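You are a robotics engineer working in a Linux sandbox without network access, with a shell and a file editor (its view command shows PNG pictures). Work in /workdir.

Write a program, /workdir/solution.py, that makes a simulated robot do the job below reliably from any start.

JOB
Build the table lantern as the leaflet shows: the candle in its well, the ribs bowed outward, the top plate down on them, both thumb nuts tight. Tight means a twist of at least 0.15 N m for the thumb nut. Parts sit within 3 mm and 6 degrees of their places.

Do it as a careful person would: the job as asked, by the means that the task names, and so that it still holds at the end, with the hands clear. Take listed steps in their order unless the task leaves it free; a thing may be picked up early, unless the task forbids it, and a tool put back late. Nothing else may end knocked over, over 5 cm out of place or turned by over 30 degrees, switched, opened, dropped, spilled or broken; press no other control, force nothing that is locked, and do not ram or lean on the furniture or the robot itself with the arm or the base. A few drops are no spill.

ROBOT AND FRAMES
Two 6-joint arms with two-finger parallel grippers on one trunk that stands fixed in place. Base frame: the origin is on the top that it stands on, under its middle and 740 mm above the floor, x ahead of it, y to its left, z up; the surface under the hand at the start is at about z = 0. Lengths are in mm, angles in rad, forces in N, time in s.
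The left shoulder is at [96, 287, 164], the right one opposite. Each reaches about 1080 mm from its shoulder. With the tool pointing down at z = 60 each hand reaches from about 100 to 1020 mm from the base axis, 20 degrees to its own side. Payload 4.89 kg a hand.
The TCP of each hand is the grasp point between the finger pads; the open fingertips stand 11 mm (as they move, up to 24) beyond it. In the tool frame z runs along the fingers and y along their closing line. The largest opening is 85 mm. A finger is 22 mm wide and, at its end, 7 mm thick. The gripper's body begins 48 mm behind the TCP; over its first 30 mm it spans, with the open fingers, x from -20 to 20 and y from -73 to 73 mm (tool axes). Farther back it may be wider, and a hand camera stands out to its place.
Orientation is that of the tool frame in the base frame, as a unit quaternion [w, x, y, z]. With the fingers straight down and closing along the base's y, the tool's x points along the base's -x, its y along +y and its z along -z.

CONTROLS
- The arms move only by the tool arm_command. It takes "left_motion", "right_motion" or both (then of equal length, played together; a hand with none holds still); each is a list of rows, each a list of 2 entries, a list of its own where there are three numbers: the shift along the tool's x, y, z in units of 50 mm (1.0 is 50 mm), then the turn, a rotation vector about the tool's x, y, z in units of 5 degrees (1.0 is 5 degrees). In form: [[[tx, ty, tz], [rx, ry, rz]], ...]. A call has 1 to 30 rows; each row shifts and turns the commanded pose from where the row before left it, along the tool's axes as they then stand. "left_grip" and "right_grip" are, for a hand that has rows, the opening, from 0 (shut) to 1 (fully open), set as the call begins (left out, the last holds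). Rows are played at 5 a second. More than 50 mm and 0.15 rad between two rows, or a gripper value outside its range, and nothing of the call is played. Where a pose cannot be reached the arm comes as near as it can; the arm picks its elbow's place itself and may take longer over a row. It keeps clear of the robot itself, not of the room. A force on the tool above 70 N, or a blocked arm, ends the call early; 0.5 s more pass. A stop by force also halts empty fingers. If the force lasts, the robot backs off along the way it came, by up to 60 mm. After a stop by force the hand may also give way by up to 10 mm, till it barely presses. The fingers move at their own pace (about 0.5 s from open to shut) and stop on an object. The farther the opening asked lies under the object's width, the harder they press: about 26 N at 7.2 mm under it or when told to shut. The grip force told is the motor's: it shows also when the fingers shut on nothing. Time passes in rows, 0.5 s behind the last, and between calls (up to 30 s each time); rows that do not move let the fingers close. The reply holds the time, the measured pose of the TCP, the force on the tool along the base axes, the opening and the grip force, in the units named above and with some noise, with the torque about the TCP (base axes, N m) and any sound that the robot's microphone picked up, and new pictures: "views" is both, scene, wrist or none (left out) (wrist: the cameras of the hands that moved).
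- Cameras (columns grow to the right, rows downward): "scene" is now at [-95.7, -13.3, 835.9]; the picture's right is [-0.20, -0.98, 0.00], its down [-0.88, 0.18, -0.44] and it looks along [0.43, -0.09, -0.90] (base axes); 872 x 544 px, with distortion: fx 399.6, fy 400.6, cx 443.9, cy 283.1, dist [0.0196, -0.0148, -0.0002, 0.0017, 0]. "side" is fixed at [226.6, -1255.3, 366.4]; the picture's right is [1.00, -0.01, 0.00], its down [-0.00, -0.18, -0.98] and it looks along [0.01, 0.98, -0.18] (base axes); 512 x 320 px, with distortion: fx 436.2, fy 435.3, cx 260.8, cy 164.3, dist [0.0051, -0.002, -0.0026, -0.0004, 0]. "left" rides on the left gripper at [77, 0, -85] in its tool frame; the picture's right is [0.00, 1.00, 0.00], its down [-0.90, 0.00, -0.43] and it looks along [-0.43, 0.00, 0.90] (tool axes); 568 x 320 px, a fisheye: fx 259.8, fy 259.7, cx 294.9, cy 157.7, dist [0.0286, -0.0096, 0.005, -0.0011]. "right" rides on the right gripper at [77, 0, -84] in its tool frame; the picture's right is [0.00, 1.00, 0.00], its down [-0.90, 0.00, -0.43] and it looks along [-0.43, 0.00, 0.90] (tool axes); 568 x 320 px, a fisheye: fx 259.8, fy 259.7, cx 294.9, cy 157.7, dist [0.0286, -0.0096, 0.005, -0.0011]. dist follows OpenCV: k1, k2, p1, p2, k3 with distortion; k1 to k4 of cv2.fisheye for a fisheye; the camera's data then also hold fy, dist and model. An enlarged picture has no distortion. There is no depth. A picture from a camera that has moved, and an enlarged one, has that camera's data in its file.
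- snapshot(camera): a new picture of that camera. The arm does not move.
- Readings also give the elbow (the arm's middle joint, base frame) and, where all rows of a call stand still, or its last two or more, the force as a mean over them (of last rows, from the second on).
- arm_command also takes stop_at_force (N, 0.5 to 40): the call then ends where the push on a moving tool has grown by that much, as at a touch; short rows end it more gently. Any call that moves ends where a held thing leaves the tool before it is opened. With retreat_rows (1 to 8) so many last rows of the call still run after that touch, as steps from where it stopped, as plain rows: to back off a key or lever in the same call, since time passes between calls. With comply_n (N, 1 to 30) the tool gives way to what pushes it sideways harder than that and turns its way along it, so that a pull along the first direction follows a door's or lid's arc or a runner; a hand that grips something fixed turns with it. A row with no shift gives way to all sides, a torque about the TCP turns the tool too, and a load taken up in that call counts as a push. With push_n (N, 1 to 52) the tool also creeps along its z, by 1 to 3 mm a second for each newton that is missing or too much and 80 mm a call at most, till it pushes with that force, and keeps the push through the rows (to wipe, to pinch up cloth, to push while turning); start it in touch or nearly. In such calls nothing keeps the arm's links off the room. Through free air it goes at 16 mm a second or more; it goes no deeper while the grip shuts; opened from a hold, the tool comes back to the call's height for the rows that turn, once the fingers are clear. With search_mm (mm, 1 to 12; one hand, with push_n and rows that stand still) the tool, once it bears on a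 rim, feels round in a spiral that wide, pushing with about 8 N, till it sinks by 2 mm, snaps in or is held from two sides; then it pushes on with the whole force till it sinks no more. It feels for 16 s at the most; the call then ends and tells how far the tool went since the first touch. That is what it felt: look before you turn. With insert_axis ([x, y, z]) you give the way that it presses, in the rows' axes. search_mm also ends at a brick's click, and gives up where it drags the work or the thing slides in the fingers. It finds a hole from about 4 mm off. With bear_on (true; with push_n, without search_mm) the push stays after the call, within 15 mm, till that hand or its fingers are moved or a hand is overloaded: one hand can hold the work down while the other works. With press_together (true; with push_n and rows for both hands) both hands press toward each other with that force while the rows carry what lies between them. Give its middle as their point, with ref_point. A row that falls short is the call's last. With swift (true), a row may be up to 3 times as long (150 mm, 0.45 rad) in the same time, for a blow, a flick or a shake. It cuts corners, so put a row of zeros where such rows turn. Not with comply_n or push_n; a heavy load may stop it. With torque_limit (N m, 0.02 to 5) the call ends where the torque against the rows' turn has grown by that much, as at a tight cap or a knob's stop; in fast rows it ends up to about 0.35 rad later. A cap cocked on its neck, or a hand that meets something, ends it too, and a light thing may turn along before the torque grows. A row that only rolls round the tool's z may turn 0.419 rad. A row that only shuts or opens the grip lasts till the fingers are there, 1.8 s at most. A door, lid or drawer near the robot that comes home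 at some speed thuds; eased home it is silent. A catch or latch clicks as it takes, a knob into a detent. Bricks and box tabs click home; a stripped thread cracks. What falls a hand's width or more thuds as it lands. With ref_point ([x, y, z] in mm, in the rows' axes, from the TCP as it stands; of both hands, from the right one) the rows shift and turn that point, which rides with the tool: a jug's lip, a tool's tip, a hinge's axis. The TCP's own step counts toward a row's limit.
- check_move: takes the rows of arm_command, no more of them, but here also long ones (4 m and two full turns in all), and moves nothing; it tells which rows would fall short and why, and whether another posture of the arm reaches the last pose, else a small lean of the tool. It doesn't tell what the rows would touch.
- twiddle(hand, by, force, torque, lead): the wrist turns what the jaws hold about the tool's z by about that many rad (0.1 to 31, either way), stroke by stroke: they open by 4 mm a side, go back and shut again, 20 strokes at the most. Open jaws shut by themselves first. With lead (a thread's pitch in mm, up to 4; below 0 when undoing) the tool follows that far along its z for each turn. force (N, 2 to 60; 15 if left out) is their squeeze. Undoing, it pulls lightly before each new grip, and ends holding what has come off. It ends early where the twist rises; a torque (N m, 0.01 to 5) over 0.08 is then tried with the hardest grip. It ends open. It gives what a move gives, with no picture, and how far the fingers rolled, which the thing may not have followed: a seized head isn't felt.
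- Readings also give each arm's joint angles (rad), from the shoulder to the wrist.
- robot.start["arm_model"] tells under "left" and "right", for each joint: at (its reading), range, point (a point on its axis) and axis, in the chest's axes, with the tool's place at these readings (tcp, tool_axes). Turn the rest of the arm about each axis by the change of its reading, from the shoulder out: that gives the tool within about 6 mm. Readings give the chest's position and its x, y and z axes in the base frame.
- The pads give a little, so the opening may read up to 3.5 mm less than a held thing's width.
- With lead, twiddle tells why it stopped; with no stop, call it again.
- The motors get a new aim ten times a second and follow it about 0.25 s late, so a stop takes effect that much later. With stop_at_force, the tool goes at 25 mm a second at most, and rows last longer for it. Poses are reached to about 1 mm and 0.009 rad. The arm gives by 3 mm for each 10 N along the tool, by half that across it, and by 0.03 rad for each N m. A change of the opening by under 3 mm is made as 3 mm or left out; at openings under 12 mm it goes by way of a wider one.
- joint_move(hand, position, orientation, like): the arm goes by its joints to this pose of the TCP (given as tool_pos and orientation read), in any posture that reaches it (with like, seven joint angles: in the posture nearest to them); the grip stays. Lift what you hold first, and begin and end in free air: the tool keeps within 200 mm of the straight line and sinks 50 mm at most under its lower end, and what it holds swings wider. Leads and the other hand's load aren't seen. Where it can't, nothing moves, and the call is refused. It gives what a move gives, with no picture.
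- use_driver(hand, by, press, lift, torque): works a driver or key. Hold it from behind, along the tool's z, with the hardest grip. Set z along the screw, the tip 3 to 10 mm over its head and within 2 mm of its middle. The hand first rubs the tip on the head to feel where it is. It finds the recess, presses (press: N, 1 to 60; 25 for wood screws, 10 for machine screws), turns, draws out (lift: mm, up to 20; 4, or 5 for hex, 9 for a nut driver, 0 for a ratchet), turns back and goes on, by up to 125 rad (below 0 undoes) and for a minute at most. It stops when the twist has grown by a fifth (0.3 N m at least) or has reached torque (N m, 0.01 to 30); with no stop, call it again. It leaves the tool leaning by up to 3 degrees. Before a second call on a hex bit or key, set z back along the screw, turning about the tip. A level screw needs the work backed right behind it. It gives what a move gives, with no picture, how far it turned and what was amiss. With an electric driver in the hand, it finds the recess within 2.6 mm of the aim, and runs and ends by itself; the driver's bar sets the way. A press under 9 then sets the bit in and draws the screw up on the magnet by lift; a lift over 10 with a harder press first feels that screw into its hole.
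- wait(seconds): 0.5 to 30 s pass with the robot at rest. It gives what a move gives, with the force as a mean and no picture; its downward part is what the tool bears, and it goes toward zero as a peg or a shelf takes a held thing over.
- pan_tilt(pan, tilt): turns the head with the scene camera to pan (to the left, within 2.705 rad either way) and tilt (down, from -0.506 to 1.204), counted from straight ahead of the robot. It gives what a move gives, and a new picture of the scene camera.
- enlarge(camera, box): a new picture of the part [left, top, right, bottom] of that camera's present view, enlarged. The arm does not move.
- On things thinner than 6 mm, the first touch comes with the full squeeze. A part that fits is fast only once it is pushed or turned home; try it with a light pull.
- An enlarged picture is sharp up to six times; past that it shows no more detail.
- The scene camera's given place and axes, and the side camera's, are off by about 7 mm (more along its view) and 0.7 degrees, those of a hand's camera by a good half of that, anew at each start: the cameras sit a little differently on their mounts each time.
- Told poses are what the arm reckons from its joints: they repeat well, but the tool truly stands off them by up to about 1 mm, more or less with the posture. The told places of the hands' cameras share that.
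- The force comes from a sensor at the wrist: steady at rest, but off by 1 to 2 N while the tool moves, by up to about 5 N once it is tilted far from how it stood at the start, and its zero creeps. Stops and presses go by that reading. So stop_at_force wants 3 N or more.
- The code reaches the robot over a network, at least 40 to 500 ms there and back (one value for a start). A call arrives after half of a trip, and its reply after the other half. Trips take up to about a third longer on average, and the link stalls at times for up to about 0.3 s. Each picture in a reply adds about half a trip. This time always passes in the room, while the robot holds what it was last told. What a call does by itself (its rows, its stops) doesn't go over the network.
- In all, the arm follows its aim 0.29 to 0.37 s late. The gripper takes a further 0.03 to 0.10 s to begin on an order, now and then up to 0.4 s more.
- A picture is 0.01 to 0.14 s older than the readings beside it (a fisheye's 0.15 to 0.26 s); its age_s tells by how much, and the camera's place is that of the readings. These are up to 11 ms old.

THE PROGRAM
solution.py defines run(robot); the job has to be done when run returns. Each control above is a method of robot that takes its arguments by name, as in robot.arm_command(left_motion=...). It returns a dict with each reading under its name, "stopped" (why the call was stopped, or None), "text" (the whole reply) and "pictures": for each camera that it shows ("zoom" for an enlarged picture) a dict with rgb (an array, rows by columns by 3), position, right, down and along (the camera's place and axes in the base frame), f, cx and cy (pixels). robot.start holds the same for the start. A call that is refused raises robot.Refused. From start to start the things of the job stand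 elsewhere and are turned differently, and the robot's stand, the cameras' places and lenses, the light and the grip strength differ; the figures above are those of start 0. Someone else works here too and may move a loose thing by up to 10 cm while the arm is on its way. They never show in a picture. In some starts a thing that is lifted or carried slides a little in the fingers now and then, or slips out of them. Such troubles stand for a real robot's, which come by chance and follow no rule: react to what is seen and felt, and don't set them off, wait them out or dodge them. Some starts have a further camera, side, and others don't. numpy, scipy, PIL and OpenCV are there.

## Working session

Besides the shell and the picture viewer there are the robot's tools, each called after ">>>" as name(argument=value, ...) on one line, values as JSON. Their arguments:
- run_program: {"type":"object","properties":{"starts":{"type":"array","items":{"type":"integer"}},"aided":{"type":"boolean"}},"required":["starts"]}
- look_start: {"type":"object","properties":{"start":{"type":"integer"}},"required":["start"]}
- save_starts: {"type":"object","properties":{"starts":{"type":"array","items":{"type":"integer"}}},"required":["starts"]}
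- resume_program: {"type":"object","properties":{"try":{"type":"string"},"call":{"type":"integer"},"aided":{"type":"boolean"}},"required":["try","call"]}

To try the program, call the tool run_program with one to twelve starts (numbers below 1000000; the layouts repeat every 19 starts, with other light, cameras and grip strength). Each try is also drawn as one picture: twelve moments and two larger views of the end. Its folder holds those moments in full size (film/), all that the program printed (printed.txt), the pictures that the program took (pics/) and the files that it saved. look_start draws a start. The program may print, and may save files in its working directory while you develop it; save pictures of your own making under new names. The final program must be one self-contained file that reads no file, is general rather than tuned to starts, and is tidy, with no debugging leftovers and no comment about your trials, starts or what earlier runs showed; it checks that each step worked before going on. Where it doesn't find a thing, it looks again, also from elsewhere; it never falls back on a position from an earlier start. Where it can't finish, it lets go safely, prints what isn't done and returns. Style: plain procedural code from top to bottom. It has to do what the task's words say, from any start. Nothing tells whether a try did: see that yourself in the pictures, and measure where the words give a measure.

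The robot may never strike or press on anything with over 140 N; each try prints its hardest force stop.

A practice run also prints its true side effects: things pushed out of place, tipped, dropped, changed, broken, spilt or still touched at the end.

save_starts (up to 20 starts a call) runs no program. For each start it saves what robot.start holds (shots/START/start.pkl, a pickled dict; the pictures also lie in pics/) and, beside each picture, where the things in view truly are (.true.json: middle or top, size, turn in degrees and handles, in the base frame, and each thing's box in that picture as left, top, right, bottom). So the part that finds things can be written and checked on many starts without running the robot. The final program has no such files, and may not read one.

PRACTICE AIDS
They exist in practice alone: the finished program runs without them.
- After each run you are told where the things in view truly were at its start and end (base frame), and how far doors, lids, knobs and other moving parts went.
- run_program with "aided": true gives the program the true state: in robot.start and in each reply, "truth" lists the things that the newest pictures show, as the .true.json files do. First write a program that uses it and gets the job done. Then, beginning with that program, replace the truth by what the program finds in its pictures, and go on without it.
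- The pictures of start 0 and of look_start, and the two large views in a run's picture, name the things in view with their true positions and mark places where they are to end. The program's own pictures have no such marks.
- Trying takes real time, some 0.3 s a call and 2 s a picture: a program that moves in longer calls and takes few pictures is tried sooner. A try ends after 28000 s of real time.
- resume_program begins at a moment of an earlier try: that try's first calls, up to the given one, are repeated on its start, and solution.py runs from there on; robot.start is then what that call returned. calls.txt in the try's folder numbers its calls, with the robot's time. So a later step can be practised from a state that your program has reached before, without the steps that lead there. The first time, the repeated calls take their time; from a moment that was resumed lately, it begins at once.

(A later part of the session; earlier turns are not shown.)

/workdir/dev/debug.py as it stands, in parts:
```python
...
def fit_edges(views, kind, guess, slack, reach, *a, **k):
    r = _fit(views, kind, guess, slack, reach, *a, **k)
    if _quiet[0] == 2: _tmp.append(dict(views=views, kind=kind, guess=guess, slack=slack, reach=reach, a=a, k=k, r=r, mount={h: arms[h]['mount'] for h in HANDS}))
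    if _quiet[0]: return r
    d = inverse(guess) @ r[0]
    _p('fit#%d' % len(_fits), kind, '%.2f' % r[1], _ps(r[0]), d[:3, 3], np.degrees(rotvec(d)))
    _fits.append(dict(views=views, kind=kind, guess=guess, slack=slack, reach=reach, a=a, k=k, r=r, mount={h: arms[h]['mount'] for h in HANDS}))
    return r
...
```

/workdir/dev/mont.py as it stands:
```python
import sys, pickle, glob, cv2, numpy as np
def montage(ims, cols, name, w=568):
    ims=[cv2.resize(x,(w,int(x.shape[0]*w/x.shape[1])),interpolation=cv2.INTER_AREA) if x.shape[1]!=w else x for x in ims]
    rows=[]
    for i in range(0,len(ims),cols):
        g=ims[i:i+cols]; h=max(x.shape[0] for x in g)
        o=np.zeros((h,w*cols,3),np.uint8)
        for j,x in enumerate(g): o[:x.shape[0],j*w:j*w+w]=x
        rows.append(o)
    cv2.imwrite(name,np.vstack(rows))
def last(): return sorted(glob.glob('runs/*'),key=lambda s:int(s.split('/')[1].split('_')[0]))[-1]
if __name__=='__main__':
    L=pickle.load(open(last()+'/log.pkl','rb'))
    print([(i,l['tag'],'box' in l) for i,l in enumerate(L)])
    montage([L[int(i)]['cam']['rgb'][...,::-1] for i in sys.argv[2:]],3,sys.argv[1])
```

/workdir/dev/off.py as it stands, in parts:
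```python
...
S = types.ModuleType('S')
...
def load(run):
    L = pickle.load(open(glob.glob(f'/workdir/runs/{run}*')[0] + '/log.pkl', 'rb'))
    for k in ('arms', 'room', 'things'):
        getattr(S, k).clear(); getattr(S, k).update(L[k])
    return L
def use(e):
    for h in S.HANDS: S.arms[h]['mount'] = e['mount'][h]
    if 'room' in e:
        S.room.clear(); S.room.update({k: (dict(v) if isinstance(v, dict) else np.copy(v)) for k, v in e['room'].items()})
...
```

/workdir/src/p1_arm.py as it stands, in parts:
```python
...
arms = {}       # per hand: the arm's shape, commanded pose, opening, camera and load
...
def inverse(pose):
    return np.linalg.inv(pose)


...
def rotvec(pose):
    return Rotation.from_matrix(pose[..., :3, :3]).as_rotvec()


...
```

>>> run_program(starts=[101,102,103,104,105,106,107,108,109,110,111,112], aided=true)

```text
start 101: the program ran to its end; ended at 106 s after 55 calls; force stops 0; side effects: none; picture: runs/033_start101/film.png
truly, at the start (base frame, mm): lantern base middle [312.0, 120.0, 78.0], turned 97.0 degrees; electric candle middle [260.0, 454.0, 35.0], turned -115.0 degrees; lantern rib middle [220.0, 327.0, 75.0], turned 90.0 degrees; lantern rib middle [265.0, 327.0, 75.0], turned 90.0 degrees; lantern rib middle [310.0, 327.0, 75.0], turned 90.0 degrees; lantern rib middle [220.0, -27.0, 75.0], turned -90.0 degrees; lantern rib middle [265.0, -27.0, 75.0], turned -90.0 degrees; lantern rib middle [310.0, -27.0, 75.0], turned -90.0 degrees; top plate middle [265.0, -173.0, 24.0], turned 103.0 degrees; thumb nut middle [331.0, 246.0, 8.0], turned -46.0 degrees; thumb nut middle [404.0, 446.0, 8.0], turned -11.0 degrees; axle cap middle [290.0, -370.0, 9.0], turned -90.0 degrees; green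 gear middle [305.0, -455.0, 10.0], turned 180.0 degrees; axle cap middle [230.0, -375.0, 9.0], turned -90.0 degrees; leaflet middle [513.0, 103.0, 133.0], turned -92.0 degrees; leaflet middle [529.0, -650.0, 133.0], turned -90.0 degrees
truly, at the end (base frame, mm): lantern base middle [312.0, 120.0, 78.0], turned 97.0 degrees; electric candle middle [260.0, 454.0, 35.0], turned -115.0 degrees; lantern rib middle [220.0, 327.0, 75.0], turned 90.0 degrees; lantern rib middle [265.0, 327.0, 75.0], turned 90.0 degrees; lantern rib middle [310.0, 327.0, 75.0], turned 90.0 degrees; lantern rib middle [220.0, -27.0, 75.0], turned -90.0 degrees; lantern rib middle [265.0, -27.0, 75.0], turned -90.0 degrees; lantern rib middle [310.0, -27.0, 75.0], turned -90.0 degrees; top plate middle [265.0, -173.0, 24.0], turned 103.0 degrees; thumb nut middle [331.0, 246.0, 8.0], turned -46.0 degrees; thumb nut middle [404.0, 446.0, 8.0], turned -11.0 degrees; leaflet middle [513.0, 103.0, 133.0], turned -92.0 degrees
neither hand can bring the candle to its place
neither hand can bring the candle to its place
neither hand can bring the candle to its place
neither hand can bring the candle to its place
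neither hand can bring the candle to its place
neither hand can bring the candle to its place
neither hand can bring the candle to its place
neither hand can bring the candle to its place
<run_path>.Trouble: gave up on the candle

start 102: the program ran to its end; ended at 342 s after 230 calls; force stops 0; side effects: none; picture: runs/033_start102/film.png
truly, at the start (base frame, mm): lantern base middle [272.0, 78.0, 78.0], turned -34.0 degrees; electric candle middle [563.0, 390.0, 35.0], turned -177.0 degrees; lantern rib middle [320.0, 226.0, 75.0], turned 90.0 degrees; lantern rib middle [365.0, 226.0, 75.0], turned 90.0 degrees; lantern rib middle [410.0, 226.0, 75.0], turned 90.0 degrees; lantern rib middle [320.0, -127.0, 75.0], turned -90.0 degrees; lantern rib middle [365.0, -127.0, 75.0], turned -90.0 degrees; lantern rib middle [410.0, -127.0, 75.0], turned -90.0 degrees; top plate middle [464.0, -337.0, 24.0], turned -52.0 degrees; thumb nut middle [358.0, 322.0, 8.0], turned 111.0 degrees; thumb nut middle [420.0, 328.0, 8.0], turned 50.0 degrees; leaflet middle [605.0, 56.0, 133.0], turned -87.0 degrees
truly, at the end (base frame, mm): lantern base middle [272.0, 78.0, 78.0], turned -34.0 degrees; electric candle middle [273.0, 78.0, 41.0], turned 164.0 degrees; lantern rib middle [302.0, 124.0, 75.0], turned 56.0 degrees; lantern rib middle [326.0, 75.0, 75.0], turned -4.0 degrees; lantern rib middle [248.0, 127.0, 75.0], turned 116.0 degrees; lantern rib middle [217.0, 82.0, 75.0], turned 176.0 degrees; lantern rib middle [296.0, 29.0, 75.0], turned -64.0 degrees; lantern rib middle [241.0, 33.0, 75.0], turned -124.0 degrees; top plate middle [464.0, -337.0, 24.0], turned -52.0 degrees; thumb nut middle [358.0, 322.0, 8.0], turned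 111.0 degrees; thumb nut middle [420.0, 328.0, 8.0], turned 50.0 degrees; axle cap middle [390.0, -470.0, 9.0], turned -90.0 degrees; axle cap middle [330.0, -475.0, 9.0], turned -90.0 degrees; green gear middle [405.0, -555.0, 10.0], turned 180.0 degrees; blue gear middle [315.0, -560.0, 10.0], turned 110.0 degrees; leaflet middle [605.0, 56.0, 133.0], turned -87.0 degrees
the top is not where it was
ValueError: cannot convert float NaN to integer

start 103: the program ran to its end; ended at 463 s after 342 calls; force stops 0; side effects: none; picture: runs/033_start103/film.png
truly, at the start (base frame, mm): lantern base middle [302.0, -25.0, 78.0], turned 148.0 degrees; electric candle middle [359.0, 257.0, 35.0], turned 26.0 degrees; lantern rib middle [320.0, 176.0, 75.0], turned 90.0 degrees; lantern rib middle [365.0, 176.0, 75.0], turned 90.0 degrees; lantern rib middle [410.0, 176.0, 75.0], turned 90.0 degrees; lantern rib middle [320.0, -177.0, 75.0], turned -90.0 degrees; lantern rib middle [365.0, -177.0, 75.0], turned -90.0 degrees; lantern rib middle [410.0, -177.0, 75.0], turned -90.0 degrees; top plate middle [197.0, -254.0, 24.0], turned -28.0 degrees; thumb nut middle [327.0, 427.0, 8.0], turned -133.0 degrees; thumb nut middle [447.0, 79.0, 8.0], turned 111.0 degrees; leaflet middle [618.0, 3.0, 133.0], turned -90.0 degrees; axle cap middle [390.0, -520.0, 9.0], turned -90.0 degrees
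truly, at the end (base frame, mm): lantern base middle [313.0, -19.0, 78.0], turned 150.0 degrees; electric candle middle [313.0, -19.0, 41.0], turned -19.0 degrees; lantern rib middle [340.0, 28.0, 75.0], turned 60.0 degrees; lantern rib middle [286.0, 28.0, 75.0], turned 120.0 degrees; lantern rib middle [367.0, -20.0, 75.0], turned 0.0 degrees; lantern rib middle [258.0, -19.0, 75.0], turned 180.0 degrees; lantern rib middle [285.0, -66.0, 75.0], turned -121.0 degrees; lantern rib middle [339.0, -67.0, 75.0], turned -61.0 degrees; top plate middle [313.0, -19.0, 162.0], turned -31.0 degrees; thumb nut middle [327.0, 427.0, 8.0], turned -133.0 degrees; thumb nut middle [359.0, -46.0, 151.0], turned 2.0 degrees; leaflet middle [618.0, 3.0, 133.0], turned -90.0 degrees
the top is not where it was
<run_path>.Trouble: cannot find the top again

start 104: the program ran to its end; ended at 538 s after 274 calls; force stops 0; side effects: none; picture: runs/033_start104/film.png
truly, at the start (base frame, mm): lantern base middle [218.0, 33.0, 78.0], turned -132.0 degrees; electric candle middle [383.0, 308.0, 35.0], turned -84.0 degrees; lantern rib middle [220.0, 177.0, 75.0], turned 90.0 degrees; lantern rib middle [265.0, 177.0, 75.0], turned 90.0 degrees; lantern rib middle [310.0, 177.0, 75.0], turned 90.0 degrees; lantern rib middle [220.0, -177.0, 75.0], turned -90.0 degrees; lantern rib middle [265.0, -177.0, 75.0], turned -90.0 degrees; lantern rib middle [310.0, -177.0, 75.0], turned -90.0 degrees; top plate middle [415.0, -368.0, 24.0], turned -145.0 degrees; thumb nut middle [304.0, 306.0, 8.0], turned -115.0 degrees; thumb nut middle [102.0, 194.0, 8.0], turned -179.0 degrees; leaflet middle [482.0, -3.0, 133.0], turned -95.0 degrees
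truly, at the end (base frame, mm): lantern base middle [219.0, 33.0, 78.0], turned -132.0 degrees; electric candle middle [219.0, 34.0, 41.0], turned -66.0 degrees; lantern rib middle [167.0, 17.0, 75.0], turned -162.0 degrees; lantern rib middle [230.0, 87.0, 75.0], turned 78.0 degrees; lantern rib middle [178.0, 70.0, 75.0], turned 138.0 degrees; lantern rib middle [271.0, 50.0, 75.0], turned 18.0 degrees; lantern rib middle [259.0, -3.0, 75.0], turned -42.0 degrees; lantern rib middle [207.0, -20.0, 75.0], turned -102.0 degrees; top plate middle [219.0, 33.0, 162.0], turned -132.0 degrees; thumb nut middle [304.0, 306.0, 8.0], turned -115.0 degrees; thumb nut middle [102.0, 194.0, 8.0], turned -179.0 degrees; leaflet middle [482.0, -3.0, 133.0], turned -95.0 degrees
the right arm has no free way
the right arm has no free way
the right arm has no free way
the right arm has no free way
the right arm has no free way
the right arm has no free way
the right arm has no free way
the right arm has no free way
<run_path>.Trouble: gave up on the nut

start 105: the program ran to its end; ended at 477 s after 254 calls; force stops 0; side effects: none; picture: runs/033_start105/film.png
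truly, at the start (base frame, mm): lantern base middle [312.0, 136.0, 78.0], turned -127.0 degrees; electric candle middle [163.0, 310.0, 35.0], turned -127.0 degrees; lantern rib middle [320.0, 277.0, 75.0], turned 90.0 degrees; lantern rib middle [365.0, 277.0, 75.0], turned 90.0 degrees; lantern rib middle [410.0, 277.0, 75.0], turned 90.0 degrees; lantern rib middle [320.0, -77.0, 75.0], turned -90.0 degrees; lantern rib middle [365.0, -77.0, 75.0], turned -90.0 degrees; lantern rib middle [410.0, -77.0, 75.0], turned -90.0 degrees; top plate middle [492.0, -260.0, 24.0], turned -54.0 degrees; thumb nut middle [450.0, 325.0, 8.0], turned -39.0 degrees; thumb nut middle [476.0, 460.0, 8.0], turned 116.0 degrees; axle cap middle [390.0, -420.0, 9.0], turned -90.0 degrees; green gear middle [405.0, -505.0, 10.0], turned 180.0 degrees; axle cap middle [330.0, -425.0, 9.0], turned -90.0 degrees; leaflet middle [631.0, 116.0, 133.0], turned -89.0 degrees
truly, at the end (base frame, mm): lantern base middle [313.0, 136.0, 78.0], turned -128.0 degrees; electric candle middle [313.0, 136.0, 41.0], turned -148.0 degrees; lantern rib middle [320.0, 190.0, 75.0], turned 82.0 degrees; lantern rib middle [262.0, 115.0, 75.0], turned -158.0 degrees; lantern rib middle [269.0, 169.0, 75.0], turned 142.0 degrees; lantern rib middle [322.0, -162.0, 20.0], turned -88.0 degrees; lantern rib middle [356.0, 103.0, 75.0], turned -37.0 degrees; lantern rib middle [363.0, 157.0, 75.0], turned 23.0 degrees; top plate middle [492.0, -260.0, 24.0], turned -54.0 degrees; thumb nut middle [450.0, 325.0, 8.0], turned -39.0 degrees; thumb nut middle [476.0, 460.0, 8.0], turned 116.0 degrees; leaflet middle [631.0, 116.0, 133.0], turned -89.0 degrees
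the candle is not in the fingers
the rib 1 has slipped out of the fingers
the rib 1 is not where it was
<run_path>.Trouble: cannot find the rib 1 again

start 106: the program ran to its end; ended at 150 s after 59 calls; force stops 0; side effects: none; picture: runs/033_start106/film.png
truly, at the start (base frame, mm): lantern base middle [267.0, -38.0, 78.0], turned -178.0 degrees; electric candle middle [369.0, 345.0, 35.0], turned -168.0 degrees; lantern rib middle [320.0, 176.0, 75.0], turned 90.0 degrees; lantern rib middle [365.0, 176.0, 75.0], turned 90.0 degrees; lantern rib middle [410.0, 176.0, 75.0], turned 90.0 degrees; lantern rib middle [320.0, -177.0, 75.0], turned -90.0 degrees; lantern rib middle [365.0, -177.0, 75.0], turned -90.0 degrees; lantern rib middle [410.0, -177.0, 75.0], turned -90.0 degrees; top plate middle [419.0, -396.0, 24.0], turned 21.0 degrees; thumb nut middle [224.0, 262.0, 8.0], turned -121.0 degrees; thumb nut middle [473.0, 289.0, 8.0], turned -146.0 degrees; leaflet middle [572.0, 11.0, 133.0], turned -98.0 degrees
truly, at the end (base frame, mm): lantern base middle [267.0, -38.0, 78.0], turned -178.0 degrees; electric candle middle [369.0, 345.0, 35.0], turned -168.0 degrees; lantern rib middle [320.0, 176.0, 75.0], turned 90.0 degrees; lantern rib middle [365.0, 176.0, 75.0], turned 90.0 degrees; lantern rib middle [410.0, 176.0, 75.0], turned 90.0 degrees; lantern rib middle [320.0, -177.0, 75.0], turned -90.0 degrees; lantern rib middle [365.0, -177.0, 75.0], turned -90.0 degrees; lantern rib middle [410.0, -177.0, 75.0], turned -90.0 degrees; top plate middle [419.0, -396.0, 24.0], turned 21.0 degrees; thumb nut middle [224.0, 262.0, 8.0], turned -121.0 degrees; thumb nut middle [473.0, 289.0, 8.0], turned -146.0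 degrees
<run_path>.Trouble: cannot find every rib

start 107: the program ran to its end; ended at 498 s after 337 calls; force stops 0; side effects: none; picture: runs/033_start107/film.png
truly, at the start (base frame, mm): lantern base middle [362.0, 39.0, 78.0], turned 77.0 degrees; electric candle middle [402.0, 328.0, 35.0], turned -179.0 degrees; lantern rib middle [320.0, 176.0, 75.0], turned 90.0 degrees; lantern rib middle [365.0, 176.0, 75.0], turned 90.0 degrees; lantern rib middle [410.0, 176.0, 75.0], turned 90.0 degrees; lantern rib middle [320.0, -177.0, 75.0], turned -90.0 degrees; lantern rib middle [365.0, -177.0, 75.0], turned -90.0 degrees; lantern rib middle [410.0, -177.0, 75.0], turned -90.0 degrees; top plate middle [423.0, -343.0, 24.0], turned -175.0 degrees; thumb nut middle [371.0, 268.0, 8.0], turned -74.0 degrees; thumb nut middle [124.0, 280.0, 8.0], turned 96.0 degrees; leaflet middle [609.0, 71.0, 133.0], turned -95.0 degrees; axle cap middle [390.0, -520.0, 9.0], turned -90.0 degrees
truly, at the end (base frame, mm): lantern base middle [370.0, 43.0, 78.0], turned 80.0 degrees; electric candle middle [370.0, 43.0, 41.0], turned -175.0 degrees; lantern rib middle [317.0, 53.0, 75.0], turned 170.0 degrees; lantern rib middle [352.0, 95.0, 75.0], turned 110.0 degrees; lantern rib middle [335.0, 2.0, 75.0], turned -130.0 degrees; lantern rib middle [389.0, -8.0, 75.0], turned -69.0 degrees; lantern rib middle [406.0, 85.0, 75.0], turned 49.0 degrees; lantern rib middle [424.0, 34.0, 75.0], turned -9.0 degrees; top plate middle [370.0, 44.0, 162.0], turned -100.0 degrees; thumb nut middle [361.0, -10.0, 151.0], turned 9.0 degrees; thumb nut middle [124.0, 280.0, 8.0], turned 96.0 degrees; leaflet middle [609.0, 71.0, 133.0], turned -95.0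 degrees
the top is not where it was
<run_path>.Trouble: cannot find the top again

start 108: the program ran to its end; ended at 342 s after 249 calls; force stops 0; side effects: none; picture: runs/033_start108/film.png
truly, at the start (base frame, mm): lantern base middle [354.0, -83.0, 78.0], turned 119.0 degrees; electric candle middle [383.0, 262.0, 35.0], turned -64.0 degrees; lantern rib middle [270.0, 126.0, 75.0], turned 90.0 degrees; lantern rib middle [315.0, 126.0, 75.0], turned 90.0 degrees; lantern rib middle [360.0, 126.0, 75.0], turned 90.0 degrees; lantern rib middle [270.0, -227.0, 75.0], turned -90.0 degrees; lantern rib middle [315.0, -227.0, 75.0], turned -90.0 degrees; lantern rib middle [360.0, -227.0, 75.0], turned -90.0 degrees; top plate middle [290.0, -418.0, 24.0], turned -25.0 degrees; thumb nut middle [192.0, 227.0, 8.0], turned 146.0 degrees; thumb nut middle [335.0, 58.0, 8.0], turned -155.0 degrees; leaflet middle [579.0, -50.0, 133.0], turned -90.0 degrees; axle cap middle [340.0, -570.0, 9.0], turned -90.0 degrees; axle cap middle [280.0, -575.0, 9.0], turned -90.0 degrees
truly, at the end (base frame, mm): lantern base middle [354.0, -83.0, 78.0], turned 119.0 degrees; electric candle middle [354.0, -83.0, 41.0], turned -49.0 degrees; lantern rib middle [402.0, -57.0, 75.0], turned 29.0 degrees; lantern rib middle [307.0, -56.0, 75.0], turned 149.0 degrees; lantern rib middle [354.0, -138.0, 75.0], turned -91.0 degrees; lantern rib middle [307.0, -110.0, 75.0], turned -151.0 degrees; lantern rib middle [401.0, -111.0, 75.0], turned -31.0 degrees; lantern rib middle [355.0, -29.0, 75.0], turned 89.0 degrees; top plate middle [290.0, -418.0, 24.0], turned -25.0 degrees; thumb nut middle [192.0, 227.0, 8.0], turned 146.0 degrees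; thumb nut middle [335.0, 58.0, 8.0], turned -155.0 degrees; axle cap middle [280.0, -575.0, 9.0], turned -90.0 degrees; axle cap middle [340.0, -570.0, 9.0], turned -90.0 degrees; blue gear middle [265.0, -660.0, 10.0], turned 110.0 degrees; green gear middle [355.0, -655.0, 10.0], turned 180.0 degrees
the rib 6 is not where it was
the top is not where it was
ValueError: cannot convert float NaN to integer

start 109: the program ran to its end; ended at 182 s after 89 calls; force stops 0; side effects: none; picture: runs/033_start109/film.png
truly, at the start (base frame, mm): lantern base middle [211.0, 127.0, 78.0], turned 54.0 degrees; electric candle middle [87.0, 276.0, 35.0], turned -87.0 degrees; lantern rib middle [220.0, 327.0, 75.0], turned 90.0 degrees; lantern rib middle [265.0, 327.0, 75.0], turned 90.0 degrees; lantern rib middle [310.0, 327.0, 75.0], turned 90.0 degrees; lantern rib middle [220.0, -27.0, 75.0], turned -90.0 degrees; lantern rib middle [265.0, -27.0, 75.0], turned -90.0 degrees; lantern rib middle [310.0, -27.0, 75.0], turned -90.0 degrees; top plate middle [230.0, -170.0, 24.0], turned -96.0 degrees; thumb nut middle [151.0, 337.0, 8.0], turned 15.0 degrees; thumb nut middle [361.0, 351.0, 8.0], turned -116.0 degrees; axle cap middle [290.0, -370.0, 9.0], turned -90.0 degrees; green gear middle [305.0, -455.0, 10.0], turned 180.0 degrees; axle cap middle [230.0, -375.0, 9.0], turned -90.0 degrees; leaflet middle [529.0, 150.0, 133.0], turned -90.0 degrees; leaflet middle [529.0, -650.0, 133.0], turned -90.0 degrees
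truly, at the end (base frame, mm): lantern base middle [211.0, 127.0, 78.0], turned 54.0 degrees; electric candle middle [211.0, 127.0, 41.0], turned -138.0 degrees; lantern rib middle [220.0, 327.0, 75.0], turned 90.0 degrees; lantern rib middle [265.0, 327.0, 75.0], turned 90.0 degrees; lantern rib middle [310.0, 327.0, 75.0], turned 90.0 degrees; lantern rib middle [271.0, 24.0, 19.0], turned 148.0 degrees; lantern rib middle [270.0, -27.0, 75.0], turned -90.0 degrees; lantern rib middle [310.0, -27.0, 75.0], turned -90.0 degrees; top plate middle [230.0, -170.0, 24.0], turned -96.0 degrees; thumb nut middle [151.0, 337.0, 8.0], turned 15.0 degrees; thumb nut middle [361.0, 351.0, 8.0], turned -116.0 degrees; leaflet middle [529.0, 150.0, 133.0], turned -90.0 degrees
the right arm has no free way
the rib 2 has slipped out of the fingers
<run_path>.Trouble: cannot find the rib 2 again

start 110: the program ran to its end; ended at 317 s after 205 calls; force stops 0; side effects: none; picture: runs/033_start110/film.png
truly, at the start (base frame, mm): lantern base middle [288.0, 65.0, 78.0], turned -80.0 degrees; electric candle middle [326.0, 463.0, 35.0], turned -47.0 degrees; lantern rib middle [320.0, 277.0, 75.0], turned 90.0 degrees; lantern rib middle [365.0, 277.0, 75.0], turned 90.0 degrees; lantern rib middle [410.0, 277.0, 75.0], turned 90.0 degrees; lantern rib middle [320.0, -77.0, 75.0], turned -90.0 degrees; lantern rib middle [365.0, -77.0, 75.0], turned -90.0 degrees; lantern rib middle [410.0, -77.0, 75.0], turned -90.0 degrees; top plate middle [299.0, -206.0, 24.0], turned 99.0 degrees; thumb nut middle [216.0, 239.0, 8.0], turned 119.0 degrees; thumb nut middle [398.0, 333.0, 8.0], turned -10.0 degrees; leaflet middle [620.0, 45.0, 133.0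], turned -91.0 degrees; axle cap middle [390.0, -420.0, 9.0], turned -90.0 degrees; green gear middle [405.0, -505.0, 10.0], turned 180.0 degrees; axle cap middle [330.0, -425.0, 9.0], turned -90.0 degrees
truly, at the end (base frame, mm): lantern base middle [288.0, 65.0, 78.0], turned -80.0 degrees; electric candle middle [288.0, 64.0, 41.0], turned -172.0 degrees; lantern rib middle [320.0, 277.0, 75.0], turned 90.0 degrees; lantern rib middle [365.0, 277.0, 75.0], turned 90.0 degrees; lantern rib middle [234.0, 56.0, 75.0], turned -170.0 degrees; lantern rib middle [320.0, -77.0, 75.0], turned -90.0 degrees; lantern rib middle [253.0, 107.0, 75.0], turned 130.0 degrees; lantern rib middle [410.0, -77.0, 75.0], turned -90.0 degrees; top plate middle [299.0, -206.0, 24.0], turned 99.0 degrees; thumb nut middle [216.0, 239.0, 8.0], turned 119.0 degrees; thumb nut middle [398.0, 333.0, 8.0], turned -10.0 degrees; leaflet middle [620.0, 45.0, 133.0], turned -91.0 degrees
the rib 6 is not where it was
the rib 6 is not where it was
the rib 6 is not where it was
the rib 6 is not where it was
the rib 6 is not where it was
the rib 6 is not where it was
the rib 6 is not where it was
the rib 6 is not where it was
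<run_path>.Trouble: gave up on the rib

start 111: the program ran to its end; ended at 328 s after 243 calls; force stops 0; side effects: none; picture: runs/033_start111/film.png
truly, at the start (base frame, mm): lantern base middle [345.0, 123.0, 78.0], turned 119.0 degrees; electric candle middle [154.0, 214.0, 35.0], turned 117.0 degrees; lantern rib middle [270.0, 327.0, 75.0], turned 90.0 degrees; lantern rib middle [315.0, 327.0, 75.0], turned 90.0 degrees; lantern rib middle [360.0, 327.0, 75.0], turned 90.0 degrees; lantern rib middle [270.0, -27.0, 75.0], turned -90.0 degrees; lantern rib middle [315.0, -27.0, 75.0], turned -90.0 degrees; lantern rib middle [360.0, -27.0, 75.0], turned -90.0 degrees; top plate middle [337.0, -241.0, 24.0], turned 71.0 degrees; thumb nut middle [310.0, 399.0, 8.0], turned 136.0 degrees; thumb nut middle [364.0, 382.0, 8.0], turned -104.0 degrees; axle cap middle [340.0, -370.0, 9.0], turned -90.0 degrees; green gear middle [355.0, -455.0, 10.0], turned 180.0 degrees; axle cap middle [280.0, -375.0, 9.0], turned -90.0 degrees; blue gear middle [265.0, -460.0, 10.0], turned 110.0 degrees; leaflet middle [579.0, -650.0, 133.0], turned -90.0 degrees
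truly, at the end (base frame, mm): lantern base middle [345.0, 124.0, 78.0], turned 118.0 degrees; electric candle middle [346.0, 124.0, 41.0], turned 136.0 degrees; lantern rib middle [393.0, 150.0, 75.0], turned 28.0 degrees; lantern rib middle [391.0, 95.0, 75.0], turned -32.0 degrees; lantern rib middle [346.0, 179.0, 75.0], turned 88.0 degrees; lantern rib middle [297.0, 98.0, 75.0], turned -152.0 degrees; lantern rib middle [299.0, 153.0, 75.0], turned 148.0 degrees; lantern rib middle [343.0, 70.0, 75.0], turned -92.0 degrees; top plate middle [337.0, -241.0, 24.0], turned 71.0 degrees; thumb nut middle [310.0, 399.0, 8.0], turned 136.0 degrees; thumb nut middle [364.0, 382.0, 8.0], turned -104.0 degrees; leaflet middle [581.0, 161.0, 133.0], turned -91.0 degrees
neither hand can bring the top to its place
neither hand can bring the top to its place
neither hand can bring the top to its place
neither hand can bring the top to its place
neither hand can bring the top to its place
neither hand can bring the top to its place
neither hand can bring the top to its place
neither hand can bring the top to its place
<run_path>.Trouble: gave up on the top

start 112: the program ran to its end; ended at 339 s after 257 calls; force stops 0; side effects: none; picture: runs/033_start112/film.png
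truly, at the start (base frame, mm): lantern base middle [207.0, 102.0, 78.0], turned -168.0 degrees; electric candle middle [276.0, 358.0, 35.0], turned 29.0 degrees; lantern rib middle [220.0, 226.0, 75.0], turned 90.0 degrees; lantern rib middle [265.0, 226.0, 75.0], turned 90.0 degrees; lantern rib middle [310.0, 226.0, 75.0], turned 90.0 degrees; lantern rib middle [220.0, -127.0, 75.0], turned -90.0 degrees; lantern rib middle [265.0, -127.0, 75.0], turned -90.0 degrees; lantern rib middle [310.0, -127.0, 75.0], turned -90.0 degrees; top plate middle [274.0, -270.0, 24.0], turned 96.0 degrees; thumb nut middle [67.0, 126.0, 8.0], turned -50.0 degrees; thumb nut middle [274.0, 432.0, 8.0], turned -92.0 degrees; leaflet middle [513.0, 69.0, 133.0], turned -88.0 degrees
truly, at the end (base frame, mm): lantern base middle [207.0, 102.0, 78.0], turned -168.0 degrees; electric candle middle [207.0, 102.0, 41.0], turned 28.0 degrees; lantern rib middle [247.0, 139.0, 75.0], turned 42.0 degrees; lantern rib middle [195.0, 156.0, 75.0], turned 102.0 degrees; lantern rib middle [155.0, 119.0, 75.0], turned 162.0 degrees; lantern rib middle [259.0, 86.0, 75.0], turned -18.0 degrees; lantern rib middle [219.0, 49.0, 75.0], turned -78.0 degrees; lantern rib middle [166.0, 65.0, 75.0], turned -138.0 degrees; top plate middle [207.0, 102.0, 162.0], turned -168.0 degrees; thumb nut middle [67.0, 126.0, 8.0], turned -50.0 degrees; thumb nut middle [274.0, 432.0, 8.0], turned -92.0 degrees; leaflet middle [513.0, 69.0, 133.0], turned -88.0 degrees
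neither hand can bring the nut 1 to its place
neither hand can bring the nut 1 to its place
neither hand can bring the nut 1 to its place
neither hand can bring the nut 1 to its place
neither hand can bring the nut 1 to its place
neither hand can bring the nut 1 to its place
neither hand can bring the nut 1 to its place
neither hand can bring the nut 1 to its place
<run_path>.Trouble: gave up on the nut
```

```bash
cd /workdir; for r in runs/033_*; do echo "== $r $(grep -c SLID $r/log.txt) slides"; grep -h "TROUBLE\|Error\|end;" $r/log.txt | cut -c1-150; done
```

```text
== runs/033_start101 0 slides
  39   52  TROUBLE neither hand can bring the candle to its place
  41   68  TROUBLE neither hand can bring the candle to its place
  43   74  TROUBLE neither hand can bring the candle to its place
  45   79  TROUBLE neither hand can bring the candle to its place
  47   84  TROUBLE neither hand can bring the candle to its place
  49   90  TROUBLE neither hand can bring the candle to its place
  51   95  TROUBLE neither hand can bring the candle to its place
  53  101  TROUBLE neither hand can bring the candle to its place
  55  106 end; real 198 cpu 39
== runs/033_start102 1 slides
 227  337  TROUBLE the top is not where it was
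ValueError: cannot convert float NaN to integer
 230  342 end; real 412 cpu 34
== runs/033_start103 1 slides
 334  454  TROUBLE the top is not where it was
 342  463   TROUBLE cannot find the top again
 342  463 end; real 626 cpu 41
== runs/033_start104 0 slides
 251  459  TROUBLE the right arm has no free way
 254  467  TROUBLE the right arm has no free way
 257  478  TROUBLE the right arm has no free way
 260  488  TROUBLE the right arm has no free way
 263  499  TROUBLE the right arm has no free way
 266  510  TROUBLE the right arm has no free way
 269  520  TROUBLE the right arm has no free way
 272  531  TROUBLE the right arm has no free way
 274  538 end; real 595 cpu 89
== runs/033_start105 2 slides
  59  141  TROUBLE the candle is not in the fingers
 185  360  TROUBLE the rib 1 has slipped out of the fingers
 247  465  TROUBLE the rib 1 is not where it was
 254  476   TROUBLE cannot find the rib 1 again
 254  476 end; real 517 cpu 53
== runs/033_start106 0 slides
  59  150  TROUBLE cannot find every rib
  59  150 end; real 248 cpu 64
== runs/033_start107 0 slides
 330  489  TROUBLE the top is not where it was
 337  498   TROUBLE cannot find the top again
 337  498 end; real 660 cpu 45
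== runs/033_start108 0 slides
 100  148  TROUBLE the rib 6 is not where it was
 246  338  TROUBLE the top is not where it was
ValueError: cannot convert float NaN to integer
 249  342 end; real 403 cpu 31
== runs/033_start109 0 slides
  43   97  TROUBLE the right arm has no free way
  81  169  TROUBLE the rib 2 has slipped out of the fingers
  89  181   TROUBLE cannot find the rib 2 again
  89  181 end; real 218 cpu 25
== runs/033_start110 0 slides
 120  198  TROUBLE the rib 6 is not where it was
 131  214  TROUBLE the rib 6 is not where it was
 142  229  TROUBLE the rib 6 is not where it was
 153  245  TROUBLE the rib 6 is not where it was
 164  260  TROUBLE the rib 6 is not where it was
 175  276  TROUBLE the rib 6 is not where it was
 186  291  TROUBLE the rib 6 is not where it was
 197  306  TROUBLE the rib 6 is not where it was
 205  317 end; real 364 cpu 38
== runs/033_start111 2 slides
 227  309  TROUBLE neither hand can bring the top to its place
 229  312  TROUBLE neither hand can bring the top to its place
 231  314  TROUBLE neither hand can bring the top to its place
 233  316  TROUBLE neither hand can bring the top to its place
 235  319  TROUBLE neither hand can bring the top to its place
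 237  321  TROUBLE neither hand can bring the top to its place
 239  323  TROUBLE neither hand can bring the top to its place
 241  325  TROUBLE neither hand can bring the top to its place
 243  328 end; real 407 cpu 34
== runs/033_start112 1 slides
 241  297  TROUBLE neither hand can bring the nut 1 to its place
 243  302  TROUBLE neither hand can bring the nut 1 to its place
 245  307  TROUBLE neither hand can bring the nut 1 to its place
 247  312  TROUBLE neither hand can bring the nut 1 to its place
 249  318  TROUBLE neither hand can bring the nut 1 to its place
 251  323  TROUBLE neither hand can bring the nut 1 to its place
 253  328  TROUBLE neither hand can bring the nut 1 to its place
 255  334  TROUBLE neither hand can bring the nut 1 to its place
 257  339 end; real 435 cpu 54
```

```bash
cd /workdir; grep -h "room" runs/033_start101/log.txt | tail -1; grep -h "room" runs/033_start111/log.txt | tail -1; tail -22 runs/033_start102/log.txt | cut -c1-150; grep -B3 -A8 "top is not" runs/033_start108/log.txt | cut -c1-150; grep -A12 "run_down" runs/033_start103/log.txt | head -3 | cut -c1-150;  grep "arm_command\|nut 0\|top 0" runs/033_start103/log.txt | awk '/arm_command/||/top/||NR%3==0' | tail -22 | cut -c1-190
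```

```text
  39   52 room [632. 724.] 0.87(412 108|-2) 0.52(416 -636|-2) 0.39(184 -284|-6)
  37   46 room [692. 724.] 0.83(476 168|0) 0.55(228 -372|-13) 0.45(476 -660|4)
 223  326 choose [top] [(0.0 0.0 138.0|0.0 t0.0) (0.0 0.0 138.0|180.0 t0.0)]
 223  326  -> [top left (0.0 0.0 36.0|90.0 t0.0)]
 223  326 take  left top (0.0 0.0 36.0|90.0 t0.0)
 227  337  fit#80 top 0.85 (464.4 -337.0 0.0|8.4 t0.0) [ 0.73 -0.47  0.03] [ 0.   -0.01 -0.51]
 227  337  TROUBLE the top is not where it was
 227  337 recover 
 229  341 choose [top] [(0.0 0.0 138.0|0.0 t0.0) (0.0 0.0 138.0|180.0 t0.0)]
 229  341  -> [top right (0.0 0.0 36.0|-90.0 t0.0)]
 229  341 take  right top (0.0 0.0 36.0|-90.0 t0.0)
py", line 1156, in take
    go(robot, hand, above(goal, LOOK_FROM[kind]), [goal])
    make_room(robot, hand, [goal, *later])
  File "solution.py", line 392, in make_room
    if gap(now) > 40:
    balls = arm_balls(other, joints)
  File "solution.py", line 175, in arm_balls
    balls = [beads(a[0], b[0], radius + 15, 30) for a, b, radius in links]
  File "solution.py", line 164, in beads
    count = int(np.linalg.norm(np.subtract(b, a)) / step) + 2
ValueError: cannot convert float NaN to integer

 230  342 end; real 412 cpu 34
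 242  327  -> [top left (0.0 0.0 36.0|-90.0 t0.0)]
 242  327 take  left top (0.0 0.0 36.0|-90.0 t0.0)
 246  338  fit#81 top 0.85 (290.4 -417.3 -0.0|35.5 t0.1) [ 2.32  0.81 -0.02] [-0.02  0.08  0.32]
 246  338  TROUBLE the top is not where it was
 246  338 recover 
 248  341 choose [top] [(0.0 0.0 138.0|0.0 t0.0) (0.0 0.0 138.0|180.0 t0.0)]
 248  341  -> [top left (0.0 0.0 36.0|90.0 t0.0)]
 248  341 take  left top (0.0 0.0 36.0|90.0 t0.0)
ROM[kind]), [goal])
    make_room(robot, hand, [goal, *later])
  File "solution.py", line 385, in make_room
    needed = np.vstack([arm_balls(hand, posture) for posture in [*joints, *np.linspace(joints[0], joints[1], 5)[1:-1]]])
 272  342 run_down  left
 273  342  arm_command {'push_n': 6, 'torque_limit': 0.1} [348.0, -51.9, 174.0] roll -2.855 F [0.2, -0.1, 3.2] [-0.1, -0.5, 0.6] T 0.04 30.4 
 277  351  fit#106 nut 0.74 (349.8 -51.5 148.2|-103.0 t0.2) [0.21 1.28 0.2 ] [-0.03 -0.02  0.  ]
 254  314  fit#96 nut 0.72 (446.0 78.1 0.1|-8.5 t0.0) [-0.5  -0.77  0.14] [-0.   -0.    0.16]
 258  320   load#99 nut 0.70 (first 0.70) (445.3 78.4 0.3|-8.5 t0.3) [-0.95  0.2   0.13] [0.05 0.2  0.  ] 
 264  332  fit#101 top 0.90 (303.0 -24.5 138.1|148.3 t0.2) [-0.01 -0.66 -0.13] [ 0.1   0.   -0.07]
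 266  334   load#102 nut 0.76 (first 0.76) (347.8 -52.6 164.6|-151.8 t0.3) [-0.01  0.02 -0.01] [ 0.01 -0.02 -0.01] 
 267  334  fit#103 top 0.86 (303.5 -24.3 138.0|148.3 t0.2) [-0.26 -0.43 -0.19] [ 0.08 -0.03 -0.03]
 271  339  arm_command {'push_n': 4, 'torque_limit': 0.1} [347.7, -52.5, 174.3] roll -0.504 F [0.5, -1.7, 2.6] [0.1, -0.4, 0.7] T 0.05 30.7 
 273  342  arm_command {'push_n': 6, 'torque_limit': 0.1} [348.0, -51.9, 174.0] roll -2.855 F [0.2, -0.1, 3.2] [-0.1, -0.5, 0.6] T 0.04 30.4 
 277  351  fit#106 nut 0.74 (349.8 -51.5 148.2|-103.0 t0.2) [0.21 1.28 0.2 ] [-0.03 -0.02  0.  ]
 280  355  arm_command {'push_n': 6, 'torque_limit': 0.1} [349.3, -51.0, 173.9] roll -2.854 F [0.3, 1.1, 4.0] [-0.5, -0.4, 0.9] T 0.04 30.9 
 284  366  fit#111 nut 0.74 (351.2 -50.4 147.4|17.3 t0.3) [2.1  0.41 0.23] [-0.01  0.   10.1 ]
 287  369  arm_command {'push_n': 6, 'torque_limit': 0.1} [351.5, -50.0, 173.8] roll -2.854 F [0.3, 0.9, 4.4] [-0.2, -0.5, 0.9] T 0.06 31.0 
 291  380  fit#113 nut 0.77 (352.9 -49.3 147.0|47.6 t0.0) [ 1.23 -1.1   0.19] [ 0.02  0.07 -9.81]
 296  385  arm_command {'push_n': 6, 'torque_limit': 0.1} [353.3, -48.1, 173.3] roll -2.85 F [0.3, 1.3, 4.9] [0.1, -0.6, 0.9] T 0.05 30.9 
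 300  396  fit#115 nut 0.78 (355.1 -47.5 146.2|108.3 t0.2) [ 0.22 -2.21  0.13] [0.04 0.06 0.32]
 308  405  arm_command {'push_n': 6, 'torque_limit': 0.1} [355.0, -47.8, 172.3] roll -2.85 F [0.2, 1.4, 4.6] [-0.2, -0.4, 0.6] T 0.04 31.0 
 312  416  fit#120 nut 0.78 (356.1 -46.8 145.4|-162.4 t0.3) [-2.03 -0.79 -0.11] [0.09 0.   9.75]
 315  419  arm_command {'push_n': 6, 'torque_limit': 0.1} [356.2, -47.1, 171.0] roll -2.848 F [-0.2, 2.6, 7.1] [0.0, -0.5, 0.6] T 0.05 31.0 
 319  431  fit#122 nut 0.77 (358.0 -46.3 144.8|-131.0 t0.4) [-1.95  1.17  0.24] [ 0.03 -0.02 -9.4 ]
 322  434  arm_command {'push_n': 6, 'torque_limit': 0.1} [358.0, -46.0, 170.2] roll -2.855 F [-0.2, 0.6, 5.1] [0.0, -0.6, 0.8] T 0.11 31.0 
 326  445  fit#124 nut 0.80 (359.3 -45.4 144.3|-71.9 t0.5) [-0.02  1.78  0.28] [ 0.02 -0.02  0.08]
 330  449  arm_command {'push_n': 6, 'torque_limit': 0.1} [359.2, -45.9, 170.9] roll 2.096 F [0.7, 0.1, -0.3] [0.1, -0.3, 0.6] T -0.08 31.2 stopped in row 3 (left hand): the torque grew by t
 334  454  fit#127 top 0.16 (304.6 -24.0 138.4|149.4 t0.3) [-0.77 -0.88  0.49] [-0.05 -0.09  1.13]
```

```bash
cd /workdir; cat > dev/t2.py <<'EOF'
import sys; sys.path.insert(0,'/workdir/dev')
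from off import *
for st in (102,103,104,105,107,108,110,111,112):
    L=load('033_start%d'%st); out={h:[] for h in S.HANDS}
    for f in L['fits']:
        if len(f['a'])==2 and f['kind'] in('rib','nut') and f['r'][1]>0.6:
            v=f['views'][0]; h=v['hand']
            if len(out[h])>=5: continue
            use(f)
            p,sh,_=S.fit_edges([v],f['kind'],f['r'][0],[2,2,2,0.01,0.01,0.01],2.5,*f['a'])
            hold=S.inverse(v['tool'])@p
            y=(hold@[20,0,110,1])[1] if f['kind']=='rib' else hold[1,3]
            out[h].append('%.1f'%y)
    print(st,*[(h[0],' '.join(out[h]),(S.inverse(S.arms[h]['told mount'])@S.arms[h]['mount'])[:3,3].round(1).tolist(),np.degrees(S.rotvec(S.inverse(S.arms[h]['told mount'])@S.arms[h]['mount'])).round(2).tolist()) for h in S.HANDS])
EOF
python3 dev/t2.py
```

```text
102 ('l', '0.1 0.1 0.1 0.1 0.1', [1.2, 3.6, 0.3], [-0.02, 0.06, 0.13]) ('r', '-1.4 -1.4 -1.4 -1.4 -1.5', [6.4, -0.0, 1.3], [0.43, 0.17, 0.07])
103 ('l', '-1.2 -1.1 -1.1 -1.1 -1.1', [-1.3, 0.7, -3.0], [0.34, 0.18, -0.01]) ('r', '-0.5 -0.5 -0.5 -0.5 -0.5', [-0.2, 1.7, -3.9], [-0.08, -0.44, -0.16])
104 ('l', '0.4 0.4 0.5 0.5 0.4', [1.2, -3.6, -3.1], [0.01, 0.2, -0.13]) ('r', '0.5 0.4 0.4 0.4 0.4', [-0.1, 4.0, -6.9], [0.04, -0.32, 0.18])
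105 ('l', '1.0 0.9 1.0 1.0 1.0', [-0.9, -1.1, 6.9], [0.0, -0.51, 0.28]) ('r', '-0.6 -0.7 -0.6 -0.6 -0.7', [-3.2, -2.0, -3.5], [0.06, 0.05, 0.03])
107 ('l', '-1.6 -1.5 -1.5 -1.5 -1.5', [-3.1, 2.0, -10.2], [-0.11, 0.05, 0.19]) ('r', '-0.9 -0.8 -0.9 -0.8 -0.8', [0.2, -2.9, 7.9], [-0.21, 0.04, -0.31])
108 ('l', '-2.0 -2.1 -2.1 -2.2 -2.1', [-2.9, 3.9, 2.4], [0.4, 0.19, 0.54]) ('r', '-0.9 -0.9 -0.9 -0.9 -1.0', [-4.1, 0.8, -0.7], [0.28, 0.34, -0.01])
110 ('l', '-0.4 -0.4 -0.4 -0.4 -0.5', [-1.4, -0.4, -1.8], [0.22, 0.34, -0.24]) ('r', '', [0.4, -3.4, 2.4], [0.24, 0.06, -0.31])
111 ('l', '-1.5 -1.3 -1.3 -1.3 -1.3', [-0.3, 4.3, -1.4], [0.11, 0.53, 0.28]) ('r', '-1.8 -1.8 -1.8 -1.8 -1.9', [-1.0, -2.0, -0.7], [0.78, 0.54, 0.12])
112 ('l', '-0.4 -0.3 -0.3 -0.3 -0.3', [-0.9, 0.7, 1.8], [-0.52, 0.12, -0.44]) ('r', '-1.2 -1.2 -1.2 -1.2 -1.3', [-5.0, -0.1, -3.8], [0.28, 0.66, 0.1])
```

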